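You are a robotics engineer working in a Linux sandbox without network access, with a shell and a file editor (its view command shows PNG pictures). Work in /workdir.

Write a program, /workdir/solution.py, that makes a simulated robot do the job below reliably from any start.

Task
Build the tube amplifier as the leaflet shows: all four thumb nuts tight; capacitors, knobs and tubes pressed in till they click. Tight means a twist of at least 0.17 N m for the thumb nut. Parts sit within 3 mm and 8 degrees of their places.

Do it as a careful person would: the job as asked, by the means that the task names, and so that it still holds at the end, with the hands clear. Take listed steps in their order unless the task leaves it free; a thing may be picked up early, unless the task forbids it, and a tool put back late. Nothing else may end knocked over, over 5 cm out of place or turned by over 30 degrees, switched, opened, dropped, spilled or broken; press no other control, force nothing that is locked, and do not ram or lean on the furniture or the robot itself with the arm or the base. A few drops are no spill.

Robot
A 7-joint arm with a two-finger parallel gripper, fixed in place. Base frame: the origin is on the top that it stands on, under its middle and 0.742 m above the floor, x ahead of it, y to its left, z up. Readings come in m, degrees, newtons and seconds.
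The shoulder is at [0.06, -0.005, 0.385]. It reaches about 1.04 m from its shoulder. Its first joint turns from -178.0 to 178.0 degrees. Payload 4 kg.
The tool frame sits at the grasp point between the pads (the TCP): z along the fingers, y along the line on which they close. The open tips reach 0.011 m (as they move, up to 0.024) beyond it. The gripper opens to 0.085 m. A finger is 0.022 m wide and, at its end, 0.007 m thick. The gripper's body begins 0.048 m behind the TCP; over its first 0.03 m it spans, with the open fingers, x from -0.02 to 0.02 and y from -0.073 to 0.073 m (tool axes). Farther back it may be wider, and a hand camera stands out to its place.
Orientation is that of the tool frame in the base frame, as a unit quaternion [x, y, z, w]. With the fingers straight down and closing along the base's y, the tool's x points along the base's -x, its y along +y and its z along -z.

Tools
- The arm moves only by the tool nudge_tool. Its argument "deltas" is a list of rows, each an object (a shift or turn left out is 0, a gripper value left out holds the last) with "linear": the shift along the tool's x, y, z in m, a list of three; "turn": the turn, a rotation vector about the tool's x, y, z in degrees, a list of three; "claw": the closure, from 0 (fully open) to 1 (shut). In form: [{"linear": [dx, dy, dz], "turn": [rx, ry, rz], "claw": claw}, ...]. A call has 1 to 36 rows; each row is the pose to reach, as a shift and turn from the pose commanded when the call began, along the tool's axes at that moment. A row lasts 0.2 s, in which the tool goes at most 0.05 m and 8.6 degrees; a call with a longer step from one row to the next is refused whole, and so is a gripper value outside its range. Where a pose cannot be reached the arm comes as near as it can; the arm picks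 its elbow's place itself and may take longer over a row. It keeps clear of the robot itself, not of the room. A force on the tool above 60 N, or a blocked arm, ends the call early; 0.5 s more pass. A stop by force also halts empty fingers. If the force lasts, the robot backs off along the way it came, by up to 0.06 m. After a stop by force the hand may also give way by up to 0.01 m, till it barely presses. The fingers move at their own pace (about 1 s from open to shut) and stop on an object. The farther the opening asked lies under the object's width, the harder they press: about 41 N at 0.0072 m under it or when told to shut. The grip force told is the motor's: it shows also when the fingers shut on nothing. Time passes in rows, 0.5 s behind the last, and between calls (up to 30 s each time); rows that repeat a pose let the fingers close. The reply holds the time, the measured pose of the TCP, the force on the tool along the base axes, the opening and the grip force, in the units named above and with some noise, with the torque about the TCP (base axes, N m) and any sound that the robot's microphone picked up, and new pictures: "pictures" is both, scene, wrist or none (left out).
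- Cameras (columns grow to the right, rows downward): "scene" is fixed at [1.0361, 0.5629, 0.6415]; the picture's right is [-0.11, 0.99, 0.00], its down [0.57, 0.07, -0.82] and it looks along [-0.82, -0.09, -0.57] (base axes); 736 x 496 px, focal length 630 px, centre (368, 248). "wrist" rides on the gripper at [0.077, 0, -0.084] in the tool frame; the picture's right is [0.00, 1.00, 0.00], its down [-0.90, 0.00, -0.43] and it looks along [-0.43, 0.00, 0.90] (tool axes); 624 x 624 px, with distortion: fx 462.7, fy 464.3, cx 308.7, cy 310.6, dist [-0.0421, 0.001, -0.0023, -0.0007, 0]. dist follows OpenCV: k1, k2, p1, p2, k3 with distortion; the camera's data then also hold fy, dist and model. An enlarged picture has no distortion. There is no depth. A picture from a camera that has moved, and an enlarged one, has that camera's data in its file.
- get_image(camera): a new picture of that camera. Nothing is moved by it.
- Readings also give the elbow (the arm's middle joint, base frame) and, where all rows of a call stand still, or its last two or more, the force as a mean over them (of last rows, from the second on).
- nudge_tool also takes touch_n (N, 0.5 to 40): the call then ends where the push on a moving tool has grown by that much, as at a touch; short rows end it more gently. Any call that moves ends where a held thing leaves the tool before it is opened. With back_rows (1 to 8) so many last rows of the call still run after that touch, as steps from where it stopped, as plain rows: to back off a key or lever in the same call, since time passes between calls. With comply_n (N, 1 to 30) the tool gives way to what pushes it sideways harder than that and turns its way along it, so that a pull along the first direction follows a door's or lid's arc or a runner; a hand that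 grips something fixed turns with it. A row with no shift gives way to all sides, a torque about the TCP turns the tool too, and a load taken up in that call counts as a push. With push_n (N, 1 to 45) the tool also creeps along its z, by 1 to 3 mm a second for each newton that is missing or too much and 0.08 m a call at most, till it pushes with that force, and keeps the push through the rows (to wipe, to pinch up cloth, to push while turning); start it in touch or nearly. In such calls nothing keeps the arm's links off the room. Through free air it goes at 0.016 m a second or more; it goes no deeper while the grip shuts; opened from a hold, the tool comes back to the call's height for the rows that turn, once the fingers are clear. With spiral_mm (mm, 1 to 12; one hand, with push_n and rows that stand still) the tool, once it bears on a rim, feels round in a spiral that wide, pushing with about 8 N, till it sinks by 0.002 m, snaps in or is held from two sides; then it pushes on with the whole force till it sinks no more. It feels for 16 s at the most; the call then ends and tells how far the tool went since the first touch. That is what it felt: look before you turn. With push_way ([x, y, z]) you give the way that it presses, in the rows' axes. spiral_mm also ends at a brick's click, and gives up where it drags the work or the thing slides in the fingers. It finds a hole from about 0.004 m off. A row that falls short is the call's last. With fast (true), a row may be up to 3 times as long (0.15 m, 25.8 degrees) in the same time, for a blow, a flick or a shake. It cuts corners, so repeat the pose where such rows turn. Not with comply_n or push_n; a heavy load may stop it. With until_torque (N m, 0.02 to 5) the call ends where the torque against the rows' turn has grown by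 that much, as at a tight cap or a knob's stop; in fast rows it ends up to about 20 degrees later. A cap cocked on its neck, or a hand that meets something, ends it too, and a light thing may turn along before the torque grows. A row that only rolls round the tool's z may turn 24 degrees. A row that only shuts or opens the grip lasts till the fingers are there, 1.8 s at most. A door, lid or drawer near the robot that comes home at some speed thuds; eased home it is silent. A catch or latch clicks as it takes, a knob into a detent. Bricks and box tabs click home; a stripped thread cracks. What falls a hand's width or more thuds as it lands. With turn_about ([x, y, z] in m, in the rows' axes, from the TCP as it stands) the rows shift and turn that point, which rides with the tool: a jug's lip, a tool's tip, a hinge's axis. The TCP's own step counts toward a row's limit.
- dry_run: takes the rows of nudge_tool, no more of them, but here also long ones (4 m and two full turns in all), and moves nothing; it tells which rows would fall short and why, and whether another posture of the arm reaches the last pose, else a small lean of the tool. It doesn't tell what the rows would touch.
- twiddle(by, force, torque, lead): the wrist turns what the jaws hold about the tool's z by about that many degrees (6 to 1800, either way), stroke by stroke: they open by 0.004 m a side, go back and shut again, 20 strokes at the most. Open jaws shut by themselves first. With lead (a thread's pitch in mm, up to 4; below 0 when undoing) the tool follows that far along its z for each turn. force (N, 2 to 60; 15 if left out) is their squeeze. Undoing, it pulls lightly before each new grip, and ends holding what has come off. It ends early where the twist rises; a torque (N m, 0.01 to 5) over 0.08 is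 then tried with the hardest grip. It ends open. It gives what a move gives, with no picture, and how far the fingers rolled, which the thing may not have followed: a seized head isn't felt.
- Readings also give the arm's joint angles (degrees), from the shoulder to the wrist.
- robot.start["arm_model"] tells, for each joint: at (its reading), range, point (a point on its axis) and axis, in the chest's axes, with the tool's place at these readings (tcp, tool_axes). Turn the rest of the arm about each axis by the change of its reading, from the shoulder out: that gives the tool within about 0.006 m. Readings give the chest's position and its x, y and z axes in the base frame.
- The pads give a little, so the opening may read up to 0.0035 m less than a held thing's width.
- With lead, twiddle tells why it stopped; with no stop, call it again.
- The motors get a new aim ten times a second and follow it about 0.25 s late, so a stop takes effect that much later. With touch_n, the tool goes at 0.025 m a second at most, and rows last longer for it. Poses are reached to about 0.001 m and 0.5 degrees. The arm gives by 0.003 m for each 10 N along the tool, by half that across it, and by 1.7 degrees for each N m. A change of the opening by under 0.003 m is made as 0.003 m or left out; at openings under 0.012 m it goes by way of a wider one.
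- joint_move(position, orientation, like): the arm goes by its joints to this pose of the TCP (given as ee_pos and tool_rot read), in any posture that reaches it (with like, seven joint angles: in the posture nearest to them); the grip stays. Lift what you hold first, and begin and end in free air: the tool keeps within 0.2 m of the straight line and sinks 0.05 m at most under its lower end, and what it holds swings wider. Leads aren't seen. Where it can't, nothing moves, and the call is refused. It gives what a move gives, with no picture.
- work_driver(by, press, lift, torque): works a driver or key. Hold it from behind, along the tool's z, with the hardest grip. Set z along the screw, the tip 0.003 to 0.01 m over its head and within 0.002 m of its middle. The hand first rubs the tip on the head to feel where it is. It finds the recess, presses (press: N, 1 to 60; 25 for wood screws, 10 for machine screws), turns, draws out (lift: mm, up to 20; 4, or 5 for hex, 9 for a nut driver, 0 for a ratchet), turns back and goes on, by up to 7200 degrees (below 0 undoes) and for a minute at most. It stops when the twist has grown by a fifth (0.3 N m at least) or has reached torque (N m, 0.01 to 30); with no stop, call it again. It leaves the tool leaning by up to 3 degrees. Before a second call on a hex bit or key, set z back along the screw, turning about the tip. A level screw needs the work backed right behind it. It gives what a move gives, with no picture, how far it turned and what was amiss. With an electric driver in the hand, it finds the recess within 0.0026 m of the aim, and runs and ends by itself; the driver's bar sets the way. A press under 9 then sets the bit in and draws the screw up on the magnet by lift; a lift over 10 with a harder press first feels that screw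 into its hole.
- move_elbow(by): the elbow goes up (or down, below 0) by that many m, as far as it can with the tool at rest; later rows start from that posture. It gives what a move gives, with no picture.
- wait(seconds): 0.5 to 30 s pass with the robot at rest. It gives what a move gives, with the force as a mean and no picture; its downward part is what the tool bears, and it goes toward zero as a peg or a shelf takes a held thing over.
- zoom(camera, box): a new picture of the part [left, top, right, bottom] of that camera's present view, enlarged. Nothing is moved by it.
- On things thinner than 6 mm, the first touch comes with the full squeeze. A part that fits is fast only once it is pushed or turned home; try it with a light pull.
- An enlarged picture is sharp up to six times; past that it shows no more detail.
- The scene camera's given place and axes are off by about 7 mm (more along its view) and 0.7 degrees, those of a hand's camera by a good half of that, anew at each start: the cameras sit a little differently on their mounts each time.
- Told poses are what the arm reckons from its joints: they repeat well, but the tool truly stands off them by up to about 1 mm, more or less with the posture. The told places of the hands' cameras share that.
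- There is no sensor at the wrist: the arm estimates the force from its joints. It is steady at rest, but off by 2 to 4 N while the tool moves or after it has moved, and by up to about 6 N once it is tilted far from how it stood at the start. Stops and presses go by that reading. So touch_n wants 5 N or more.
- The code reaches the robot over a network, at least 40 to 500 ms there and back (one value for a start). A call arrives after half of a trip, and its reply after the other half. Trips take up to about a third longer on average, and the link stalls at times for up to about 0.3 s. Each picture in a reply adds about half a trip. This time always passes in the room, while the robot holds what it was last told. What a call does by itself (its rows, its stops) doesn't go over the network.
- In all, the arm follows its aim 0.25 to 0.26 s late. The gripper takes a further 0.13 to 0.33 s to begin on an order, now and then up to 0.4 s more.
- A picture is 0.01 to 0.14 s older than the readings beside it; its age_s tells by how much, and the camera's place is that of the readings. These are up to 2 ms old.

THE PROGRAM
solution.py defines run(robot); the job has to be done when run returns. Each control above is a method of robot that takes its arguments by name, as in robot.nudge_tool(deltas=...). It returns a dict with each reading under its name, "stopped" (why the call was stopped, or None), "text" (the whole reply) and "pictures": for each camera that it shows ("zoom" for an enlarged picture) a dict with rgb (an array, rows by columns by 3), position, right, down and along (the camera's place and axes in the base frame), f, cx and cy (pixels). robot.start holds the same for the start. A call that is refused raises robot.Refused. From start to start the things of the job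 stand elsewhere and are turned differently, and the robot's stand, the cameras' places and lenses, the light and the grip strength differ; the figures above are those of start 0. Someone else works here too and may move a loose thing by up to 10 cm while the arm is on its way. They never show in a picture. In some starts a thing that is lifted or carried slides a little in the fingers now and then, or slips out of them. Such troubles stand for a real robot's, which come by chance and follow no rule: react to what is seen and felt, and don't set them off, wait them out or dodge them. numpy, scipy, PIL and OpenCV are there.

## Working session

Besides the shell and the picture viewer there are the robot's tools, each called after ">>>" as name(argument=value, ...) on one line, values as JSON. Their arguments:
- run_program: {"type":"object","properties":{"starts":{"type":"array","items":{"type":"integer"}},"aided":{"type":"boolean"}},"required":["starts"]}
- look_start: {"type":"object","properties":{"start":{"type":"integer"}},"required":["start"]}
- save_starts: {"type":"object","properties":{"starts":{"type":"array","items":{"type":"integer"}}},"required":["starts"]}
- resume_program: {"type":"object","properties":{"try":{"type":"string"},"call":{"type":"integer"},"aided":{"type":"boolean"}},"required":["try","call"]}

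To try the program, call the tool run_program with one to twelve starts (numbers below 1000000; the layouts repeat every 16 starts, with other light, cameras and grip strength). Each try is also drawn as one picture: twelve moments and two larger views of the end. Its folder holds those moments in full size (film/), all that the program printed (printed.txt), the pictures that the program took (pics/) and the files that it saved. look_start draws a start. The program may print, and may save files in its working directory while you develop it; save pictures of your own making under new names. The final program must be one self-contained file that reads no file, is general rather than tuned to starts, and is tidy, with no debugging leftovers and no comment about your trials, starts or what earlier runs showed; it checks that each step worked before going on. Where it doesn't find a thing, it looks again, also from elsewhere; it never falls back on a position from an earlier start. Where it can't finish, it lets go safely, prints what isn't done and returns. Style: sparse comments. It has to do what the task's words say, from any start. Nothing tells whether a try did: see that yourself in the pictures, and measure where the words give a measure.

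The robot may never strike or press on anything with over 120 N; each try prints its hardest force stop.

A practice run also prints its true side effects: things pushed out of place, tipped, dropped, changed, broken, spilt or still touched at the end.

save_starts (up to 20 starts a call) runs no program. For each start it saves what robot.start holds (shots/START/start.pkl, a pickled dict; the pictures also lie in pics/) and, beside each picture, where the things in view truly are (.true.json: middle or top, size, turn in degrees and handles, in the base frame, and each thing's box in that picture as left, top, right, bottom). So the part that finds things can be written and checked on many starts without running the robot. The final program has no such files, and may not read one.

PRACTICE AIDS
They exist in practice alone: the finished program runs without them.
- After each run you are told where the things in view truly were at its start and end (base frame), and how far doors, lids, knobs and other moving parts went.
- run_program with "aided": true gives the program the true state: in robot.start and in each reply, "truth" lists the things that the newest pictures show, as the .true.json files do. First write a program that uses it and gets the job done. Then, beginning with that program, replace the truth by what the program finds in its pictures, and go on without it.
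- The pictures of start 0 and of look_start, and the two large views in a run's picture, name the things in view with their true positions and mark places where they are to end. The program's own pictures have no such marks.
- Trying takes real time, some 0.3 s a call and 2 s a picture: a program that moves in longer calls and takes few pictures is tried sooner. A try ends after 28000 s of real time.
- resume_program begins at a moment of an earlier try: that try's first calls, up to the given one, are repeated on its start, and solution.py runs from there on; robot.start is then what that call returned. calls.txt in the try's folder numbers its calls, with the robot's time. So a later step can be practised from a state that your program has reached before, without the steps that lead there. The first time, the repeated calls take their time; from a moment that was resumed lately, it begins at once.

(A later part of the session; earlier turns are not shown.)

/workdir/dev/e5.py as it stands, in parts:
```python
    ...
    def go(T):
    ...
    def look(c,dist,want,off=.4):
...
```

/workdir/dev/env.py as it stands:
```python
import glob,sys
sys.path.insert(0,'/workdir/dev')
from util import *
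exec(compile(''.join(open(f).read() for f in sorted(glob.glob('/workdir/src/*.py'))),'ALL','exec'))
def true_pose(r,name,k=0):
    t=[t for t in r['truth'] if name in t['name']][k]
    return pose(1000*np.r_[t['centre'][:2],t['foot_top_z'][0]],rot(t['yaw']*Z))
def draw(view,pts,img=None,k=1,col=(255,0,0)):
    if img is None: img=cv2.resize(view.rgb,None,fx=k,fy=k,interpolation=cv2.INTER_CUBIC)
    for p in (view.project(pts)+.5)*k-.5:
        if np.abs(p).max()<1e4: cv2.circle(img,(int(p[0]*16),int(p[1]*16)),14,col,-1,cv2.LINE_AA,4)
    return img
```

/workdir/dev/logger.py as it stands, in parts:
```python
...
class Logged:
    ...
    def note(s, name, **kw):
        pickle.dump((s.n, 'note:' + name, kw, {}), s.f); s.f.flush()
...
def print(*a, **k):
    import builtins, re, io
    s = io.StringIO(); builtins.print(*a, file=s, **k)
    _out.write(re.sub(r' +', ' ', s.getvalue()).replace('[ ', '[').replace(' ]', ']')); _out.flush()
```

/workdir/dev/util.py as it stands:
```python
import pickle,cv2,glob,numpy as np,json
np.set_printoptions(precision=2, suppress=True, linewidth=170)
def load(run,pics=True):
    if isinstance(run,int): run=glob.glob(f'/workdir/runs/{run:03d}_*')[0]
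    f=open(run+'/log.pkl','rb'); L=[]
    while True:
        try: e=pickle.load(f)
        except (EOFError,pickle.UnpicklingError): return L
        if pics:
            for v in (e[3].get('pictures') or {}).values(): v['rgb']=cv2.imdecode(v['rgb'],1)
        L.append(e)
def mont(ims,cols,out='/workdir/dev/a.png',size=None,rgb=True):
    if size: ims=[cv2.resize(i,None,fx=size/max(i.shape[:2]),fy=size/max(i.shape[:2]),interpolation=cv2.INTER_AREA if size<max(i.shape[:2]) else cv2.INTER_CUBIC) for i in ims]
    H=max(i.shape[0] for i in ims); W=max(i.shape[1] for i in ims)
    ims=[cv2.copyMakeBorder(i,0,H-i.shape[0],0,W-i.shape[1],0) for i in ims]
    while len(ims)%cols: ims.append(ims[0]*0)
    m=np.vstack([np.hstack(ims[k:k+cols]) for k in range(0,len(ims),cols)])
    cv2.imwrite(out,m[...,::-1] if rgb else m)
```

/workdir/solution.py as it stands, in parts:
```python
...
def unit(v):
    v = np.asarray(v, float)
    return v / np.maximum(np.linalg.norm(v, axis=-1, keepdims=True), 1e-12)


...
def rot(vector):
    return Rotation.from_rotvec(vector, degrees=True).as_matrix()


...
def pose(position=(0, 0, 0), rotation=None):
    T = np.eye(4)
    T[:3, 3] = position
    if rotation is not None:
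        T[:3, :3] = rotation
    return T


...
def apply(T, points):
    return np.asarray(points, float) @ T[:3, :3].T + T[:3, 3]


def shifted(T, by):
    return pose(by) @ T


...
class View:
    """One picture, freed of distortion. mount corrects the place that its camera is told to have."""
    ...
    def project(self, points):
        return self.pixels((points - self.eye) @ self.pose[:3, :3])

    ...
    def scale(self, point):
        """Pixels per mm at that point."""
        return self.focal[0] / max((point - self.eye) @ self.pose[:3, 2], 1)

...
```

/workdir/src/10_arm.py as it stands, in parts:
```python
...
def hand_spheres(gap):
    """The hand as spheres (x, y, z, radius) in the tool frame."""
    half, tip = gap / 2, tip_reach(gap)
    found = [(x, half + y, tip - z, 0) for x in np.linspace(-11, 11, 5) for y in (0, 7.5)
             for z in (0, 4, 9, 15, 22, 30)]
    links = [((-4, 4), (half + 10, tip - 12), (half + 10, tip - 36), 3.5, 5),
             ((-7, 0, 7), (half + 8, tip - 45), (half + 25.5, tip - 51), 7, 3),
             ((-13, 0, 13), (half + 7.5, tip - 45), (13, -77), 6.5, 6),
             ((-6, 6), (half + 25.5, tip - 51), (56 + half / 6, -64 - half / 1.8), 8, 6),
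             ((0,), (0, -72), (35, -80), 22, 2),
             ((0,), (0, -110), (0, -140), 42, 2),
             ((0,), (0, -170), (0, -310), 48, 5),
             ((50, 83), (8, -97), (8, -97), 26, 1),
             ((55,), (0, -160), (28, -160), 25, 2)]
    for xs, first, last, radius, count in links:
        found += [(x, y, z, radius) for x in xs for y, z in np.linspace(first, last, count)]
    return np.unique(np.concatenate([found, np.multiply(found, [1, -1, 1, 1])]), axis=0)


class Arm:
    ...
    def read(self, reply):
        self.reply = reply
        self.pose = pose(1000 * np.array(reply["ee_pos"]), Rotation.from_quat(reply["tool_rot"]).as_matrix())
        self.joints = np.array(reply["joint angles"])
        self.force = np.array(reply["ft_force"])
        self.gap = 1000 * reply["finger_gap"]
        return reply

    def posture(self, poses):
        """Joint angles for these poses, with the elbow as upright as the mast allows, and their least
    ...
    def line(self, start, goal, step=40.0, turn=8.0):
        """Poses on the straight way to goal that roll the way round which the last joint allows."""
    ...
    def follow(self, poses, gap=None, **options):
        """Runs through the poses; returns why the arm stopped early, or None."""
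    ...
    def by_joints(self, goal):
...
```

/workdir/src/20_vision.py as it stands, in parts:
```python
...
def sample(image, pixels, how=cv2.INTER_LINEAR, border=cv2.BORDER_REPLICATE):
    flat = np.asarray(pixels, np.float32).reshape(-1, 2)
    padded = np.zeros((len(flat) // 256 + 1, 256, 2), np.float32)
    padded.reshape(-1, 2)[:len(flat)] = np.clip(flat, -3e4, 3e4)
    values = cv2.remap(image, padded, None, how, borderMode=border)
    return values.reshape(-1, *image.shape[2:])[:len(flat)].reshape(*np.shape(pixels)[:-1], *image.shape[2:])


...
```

```bash
cd /workdir; cat runs/008_start0/out.txt | sed 's/\. / /g' | awk '$NF>3.5' ; cat > dev/t.py <<'E'
from env import *
ims=[]
for r in (0,4,11):
    L=load(f'runs/008_start{r}')
    P={}
    for a,b in zip(L,L[1:]):
        if a[1].startswith('note') and b[3]: P.setdefault(a[1][5:],[]).append(list(b[3]['pictures'].values())[0]['rgb'])
    print({k:len(v) for k,v in P.items()})
    if r==0: ims+=P['high'][:2]+P['survey']
    else: ims+=P.get('hand',[])+P['survey'][4:5]
mont(ims,4,size=440)
E
python3 dev/t.py
```

```text
go 8 None 274 [61 24 -0 58 -25 99 91.] [41 29 -40 57 -6 96 78.] 1.1 5.9
go 14 None 268 [-4 24 -0 58 -25 99 91.] [9 25 25 59 -36 103 98.] 0.8 4.3
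go 14 None 187 [43 54 -0 48 -23 65 63.] [49 54 18 48 -38 68 69.] 0.3 4.3
go 7 None 28 [88 7 -12 131 -24 21 45.] [84 8 -15 131 -23 20 44.] 0.7 4.4
go 7 None 171 [40 37 -0 83 -25 70 118.] [31 38 -16 82 -16 68 110.] 1.2 3.9
go 12 None 54 [58 24 -0 134 0 22 -37.] [78 25 26 135 -26 25 -8.] 0.6 4.0
go 4 None 52 [63 24 0 135 2 36 -72.] [95 28 43 136 -24 40 -40.] 0.6 6.1
go 19 None 47 [72 24 0 135 -2 36 72.] [38 32 -45 134 29 42 36.] 0.3 8.5
go 5 None 15 [66 36 0 123 -35 40 151.] [32 47 -48 122 19 34 97.] 0.6 6.2
{'high': 3, 'survey': 6, 'hand': 1, 'close': 26}
{'high': 3, 'survey': 6, 'hand': 1, 'close': 26}
{'high': 3, 'survey': 6, 'hand': 1, 'close': 26}
```

View /workdir/dev/a.png

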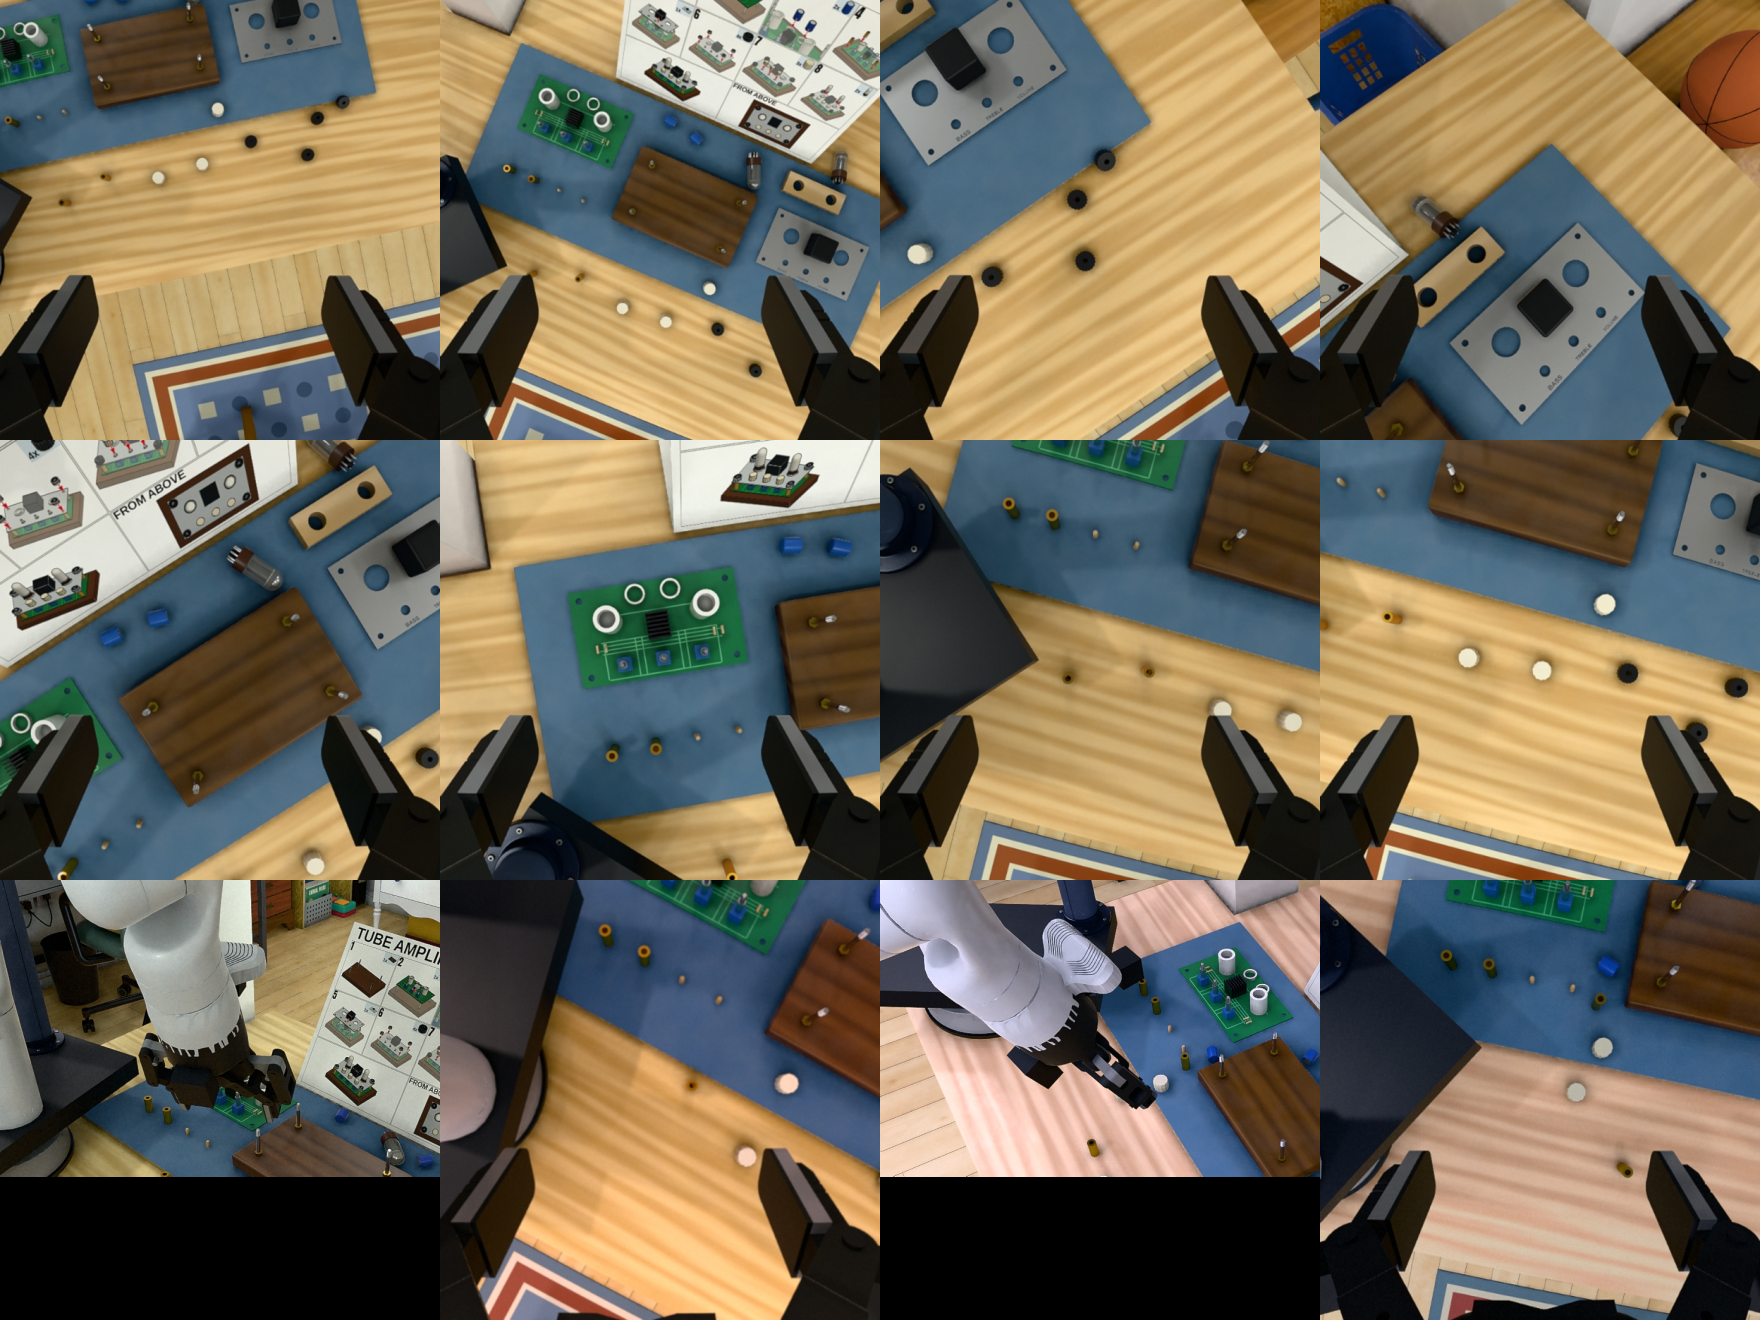

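```bash
cd /workdir; sed -i 's/((55,), (0, -160), (28, -160), 25, 2)/((-57,), (0, -160), (28, -160), 25, 2)/' src/10_arm.py; cat > dev/t.py <<'E'
from env import *
ims=[]
for r in (0,11):
    L=load(f'runs/008_start{r}')
    for a,b in zip(L,L[1:]):
        if a[1]=='note:hand':
            v=View(b[3]['pictures']['zoom'],np.eye(4)); S=hand_spheres(85); P=apply(a[2]['T'],S[:,:3]); im=(255*(v.rgb/255.)**.6).astype('u1')
            for p,s in zip(P,S): cv2.circle(im,tuple(v.project(p).astype(int)),int(s[3]*v.scale(p)),(255,0,0),1)
            ims.append(im)
mont(ims,2)
E
python3 dev/t.py; cat src/*.py dev/logger.py dev/e5.py > solution.py
```

```text
(no output)
```

View /workdir/dev/a.png

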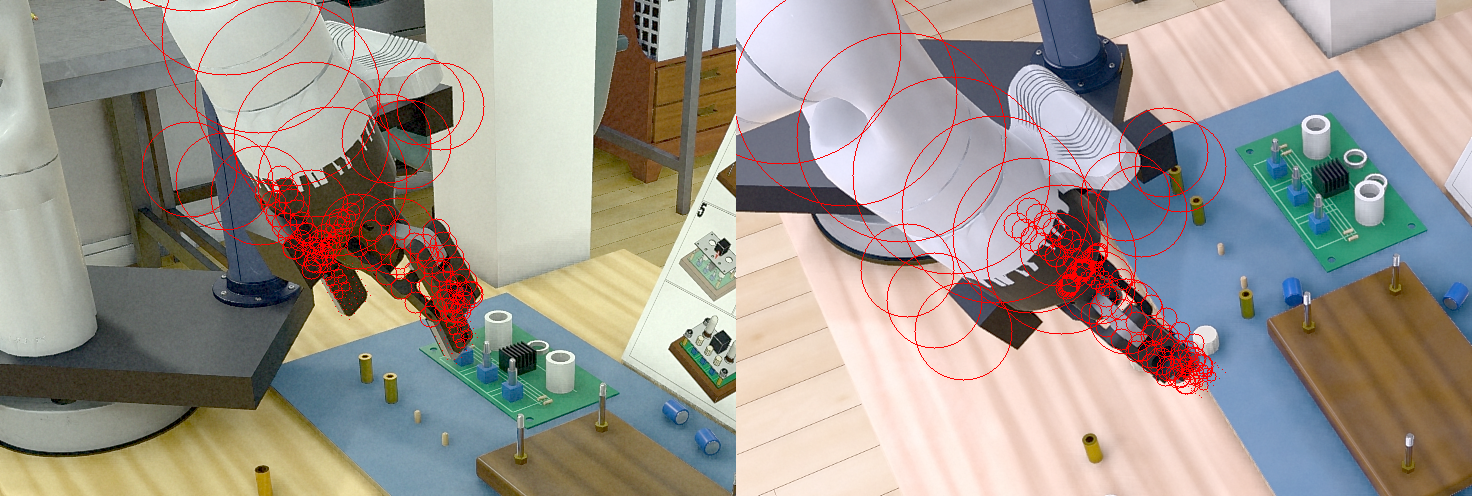

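```bash
cd /workdir; sed -i 's/((-57,), (0, -160), (28, -160), 25, 2)/((57,), (0, -160), (28, -160), 25, 2)/' src/10_arm.py; cat > dev/e6.py <<'E'
def run(robot):
    robot=Logged(robot); a=Arm(robot)
    sv=View(robot.start['pictures']['scene'],np.eye(4))
    p=np.array([480,100,170.]); d=unit(sv.eye-p-[0,0,100])
    for k in (0,1):
        z=unit(-Z+d*d[2]); R=np.array([np.cross(d,z),d,z]).T
        if k: R=R@rot(90*Z)
        T=pose(p,R); print(a.posture(T)); a.by_joints(shifted(T,60*Z)); a.follow(a.line(a.aim,T),gap=(85,30)[k])
        c=apply(a.pose,[0,0,-80]); u=sv.project(c); r=sv.scale(c)*130
        robot.note('hand',T=a.pose,g=a.gap); robot.zoom(camera='scene',box=[float(max(0,x)) for x in (u[0]-1.5*r,u[1]-r,u[0]+1.5*r,u[1]+r)])
E
cat src/*.py dev/logger.py dev/e6.py > solution.py
```

```text
(no output)
```

>>> run_program(starts=[6], aided=true)

```text
start 6: the program ran to its end; ended at 17 s after 6 calls; force stops 0; side effects: none; picture: runs/009_start6/film.png
truly, at the start (base frame, m): amplifier plinth middle [0.493, 0.274, 0.044], turned -5.0 degrees; circuit board middle [0.239, 0.364, 0.03], turned -5.0 degrees; cover plate middle [0.763, 0.267, 0.026], turned -5.0 degrees; brass spacer middle [0.154, 0.235, 0.021], turned -5.0 degrees; brass spacer middle [0.204, 0.231, 0.021], turned -5.0 degrees; brass spacer middle [0.369, 0.072, 0.012], turned -41.0 degrees; brass spacer middle [0.34, 0.095, 0.012], turned -2.0 degrees; capacitor middle [0.538, 0.384, 0.016], turned -149.0 degrees; capacitor middle [0.635, 0.402, 0.016], turned -123.0 degrees; thumb nut middle [0.641, 0.156, 0.013], turned -28.0 degrees; thumb nut middle [0.711, 0.004, 0.004], turned -95.0 degrees; thumb nut middle [0.732, 0.108, 0.013], turned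 -4.0 degrees; thumb nut middle [0.879, 0.12, 0.013], turned 113.0 degrees; amplifier tube middle [0.687, 0.384, 0.045], turned -5.0 degrees; amplifier tube middle [0.769, 0.417, 0.02], turned 2.0 degrees; control knob middle [0.354, 0.116, 0.009], turned 179.0 degrees
truly, at the end (base frame, m): amplifier plinth middle [0.493, 0.274, 0.044], turned -5.0 degrees; circuit board middle [0.239, 0.364, 0.03], turned -5.0 degrees; cover plate middle [0.763, 0.267, 0.026], turned -5.0 degrees; brass spacer middle [0.154, 0.235, 0.021], turned -5.0 degrees; brass spacer middle [0.204, 0.231, 0.021], turned -5.0 degrees; brass spacer middle [0.369, 0.072, 0.012], turned -41.0 degrees; brass spacer middle [0.34, 0.095, 0.012], turned -2.0 degrees; capacitor middle [0.538, 0.384, 0.016], turned -149.0 degrees; capacitor middle [0.635, 0.402, 0.016], turned -123.0 degrees; thumb nut middle [0.641, 0.156, 0.013], turned -28.0 degrees; thumb nut middle [0.711, 0.004, 0.004], turned -95.0 degrees; thumb nut middle [0.732, 0.108, 0.013], turned -4.0 degrees; thumb nut middle [0.879, 0.12, 0.013], turned 113.0 degrees; amplifier tube middle [0.687, 0.384, 0.045], turned -5.0 degrees; amplifier tube middle [0.769, 0.417, 0.02], turned 2.0 degrees; control knob middle [0.354, 0.116, 0.009], turned 179.0 degrees
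```

```bash
cd /workdir; cat > dev/t.py <<'E'
from env import *
ims=[]
L=load(9)
for a,b in zip(L,L[1:]):
    if a[1]=='note:hand':
        v=View(b[3]['pictures']['zoom'],np.eye(4)); U,W=np.meshgrid(np.arange(-130,130,1/3),np.arange(-220,40,1/3))
        P=np.stack([0*U,U,W] if ims else [U,0*U,W],-1)
        im=(255*(sample(v.rgb,v.project(apply(a[2]['T'],P)))/255.)**.6).astype('u1')
        for x in range(-120,130,20): cv2.line(im,((x+130)*3,0),((x+130)*3,780),(255,0,0) if x==0 else (90,160,90),1); cv2.putText(im,str(x),((x+130)*3,10),0,.35,(255,0,0))
        for z in range(-200,40,20): cv2.line(im,(0,(z+220)*3),(780,(z+220)*3),(255,0,0) if z==0 else (90,160,90),1); cv2.putText(im,str(z),(0,(z+220)*3),0,.35,(255,0,0))
        ims.append(im)
mont(ims,2)
E
python3 dev/t.py
```

```text
(no output)
```

View /workdir/dev/a.png

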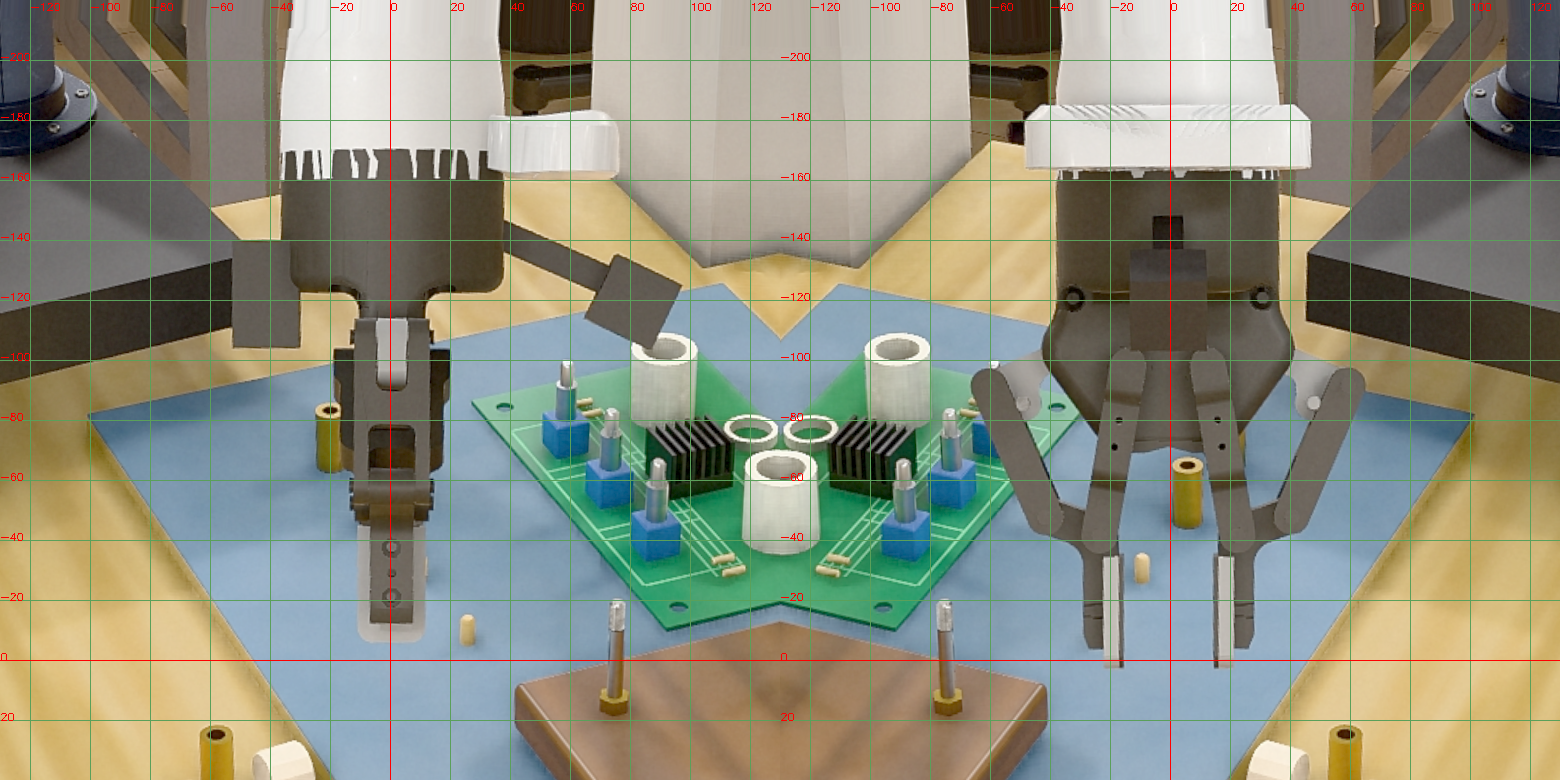

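```bash
cd /workdir; python3 - <<'E'
s=open('src/10_arm.py').read()
a=s.index('    links = [');b=s.index('    for xs, first')
s=s[:a]+'''    links = [((-4, 4), (half + 10, tip - 9.5), (half + 10, tip - 36), 3.5, 5),
             ((-7, 0, 7), (half + 8, tip - 44), (half + 25.5, tip - 51), 7, 3),
             ((-13, 0, 13), (half + 7.5, tip - 44), (13, -77), 6.5, 6),
             ((-6, 6), (half + 25.5, tip - 51), (56 + half / 6, -63 - half / 1.8), 8, 6),
             ((0,), (0, -70), (24, -78), 22, 2),
             ((0,), (0, -125), (0, -150), 42, 2),
             ((0,), (0, -190), (0, -310), 48, 4),
             ((80,), (0, -98), (0, -98), 21, 1),
             ((52,), (0, -114), (0, -114), 12, 1),
             ((-41,), (0, -94), (20, -94), 16, 2),
             ((-41,), (0, -110), (20, -110), 16, 2),
             ((57,), (0, -151), (28, -151), 23, 2)]
'''+s[b:]
open('src/10_arm.py','w').write(s)
E
cat > dev/t.py <<'E'
from env import *
ims=[]
for r in (0,4,11):
    L=load(f'runs/008_start{r}')
    C=[(a[2]['t'],b[3]['pictures']['zoom']['rgb']) for a,b in zip(L,L[1:]) if a[1]=='note:close']
    ims+=[i[212:412,212:412] for t,i in C if 'capac' in t['name']]+[i[112:512,112:512] for t,i in C if 'tube' in t['name']]
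    ims+=[i[212:412,212:412] for t,i in C if 'spacer' in t['name']][::2]+[i[212:412,212:412] for t,i in C if 'knob' in t['name']]+[i[212:412,212:412] for t,i in sorted(C,key=lambda c:-c[0]['tilt']) if 'nut' in t['name']][:2]
mont(ims,8,size=220)
E
python3 dev/t.py
```

```text
(no output)
```

View /workdir/dev/a.png

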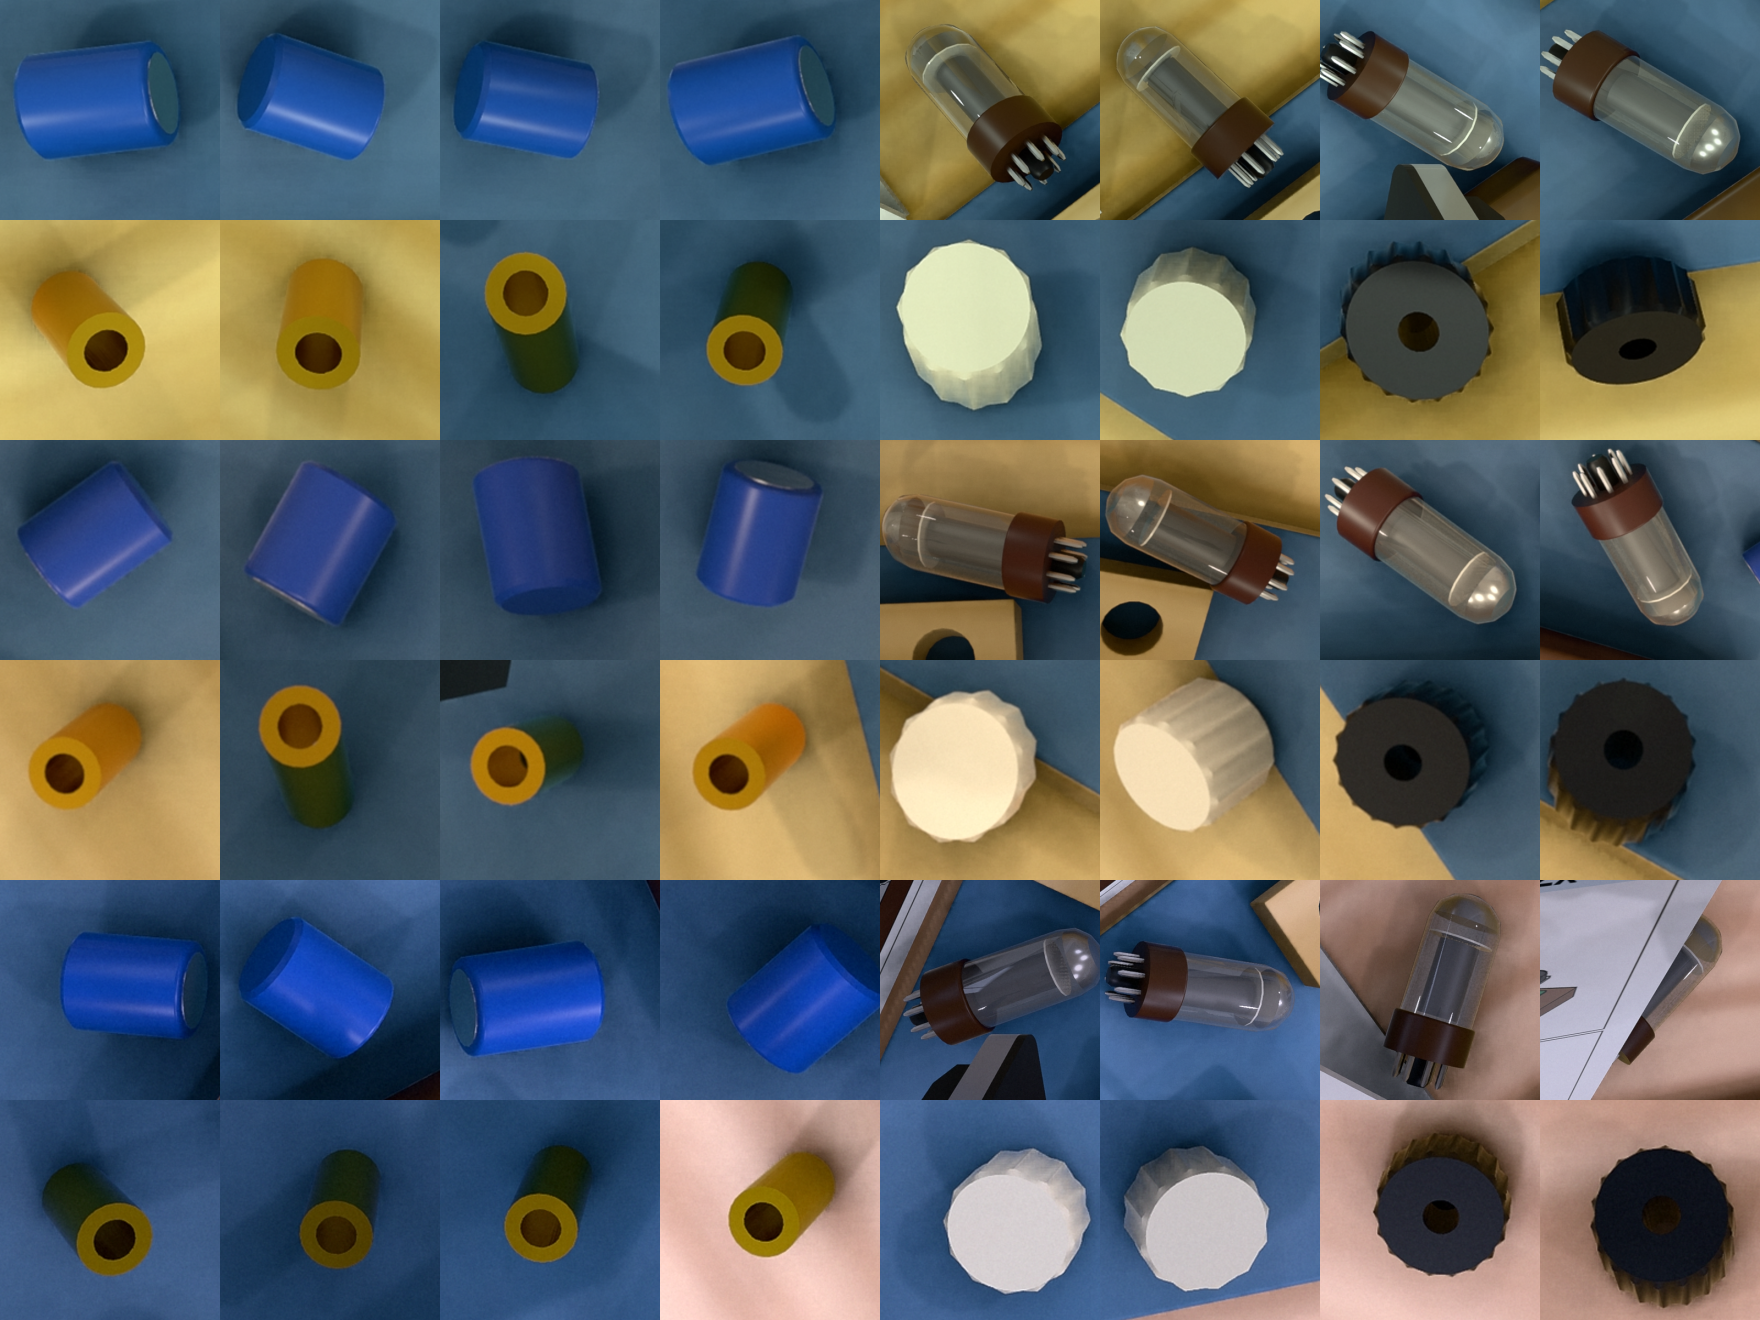

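```bash
cd /workdir; ls; wc -l src/*.py dev/*.py; ls runs
```

```text
dev
pics
runs
shots
solution.py
src
start0
   73 src/00_head.py
  125 src/10_arm.py
   87 src/15_shapes.py
  136 src/20_vision.py
   32 dev/ba.py
   31 dev/c1.py
   48 dev/c2.py
   27 dev/e1.py
   37 dev/e2.py
   35 dev/e3.py
   17 dev/e4.py
   56 dev/e5.py
   10 dev/e6.py
   12 dev/env.py
   23 dev/kin0.py
   29 dev/lib0.py
   33 dev/logger.py
   11 dev/mont.py
   19 dev/o1.py
    8 dev/t.py
   14 dev/tab.py
   29 dev/tri.py
   18 dev/util.py
  910 total
002_start14
003_start6
004_start6
006_start0
006_start1
006_start4
007_start4
008_start0
008_start11
008_start4
009_start6
```

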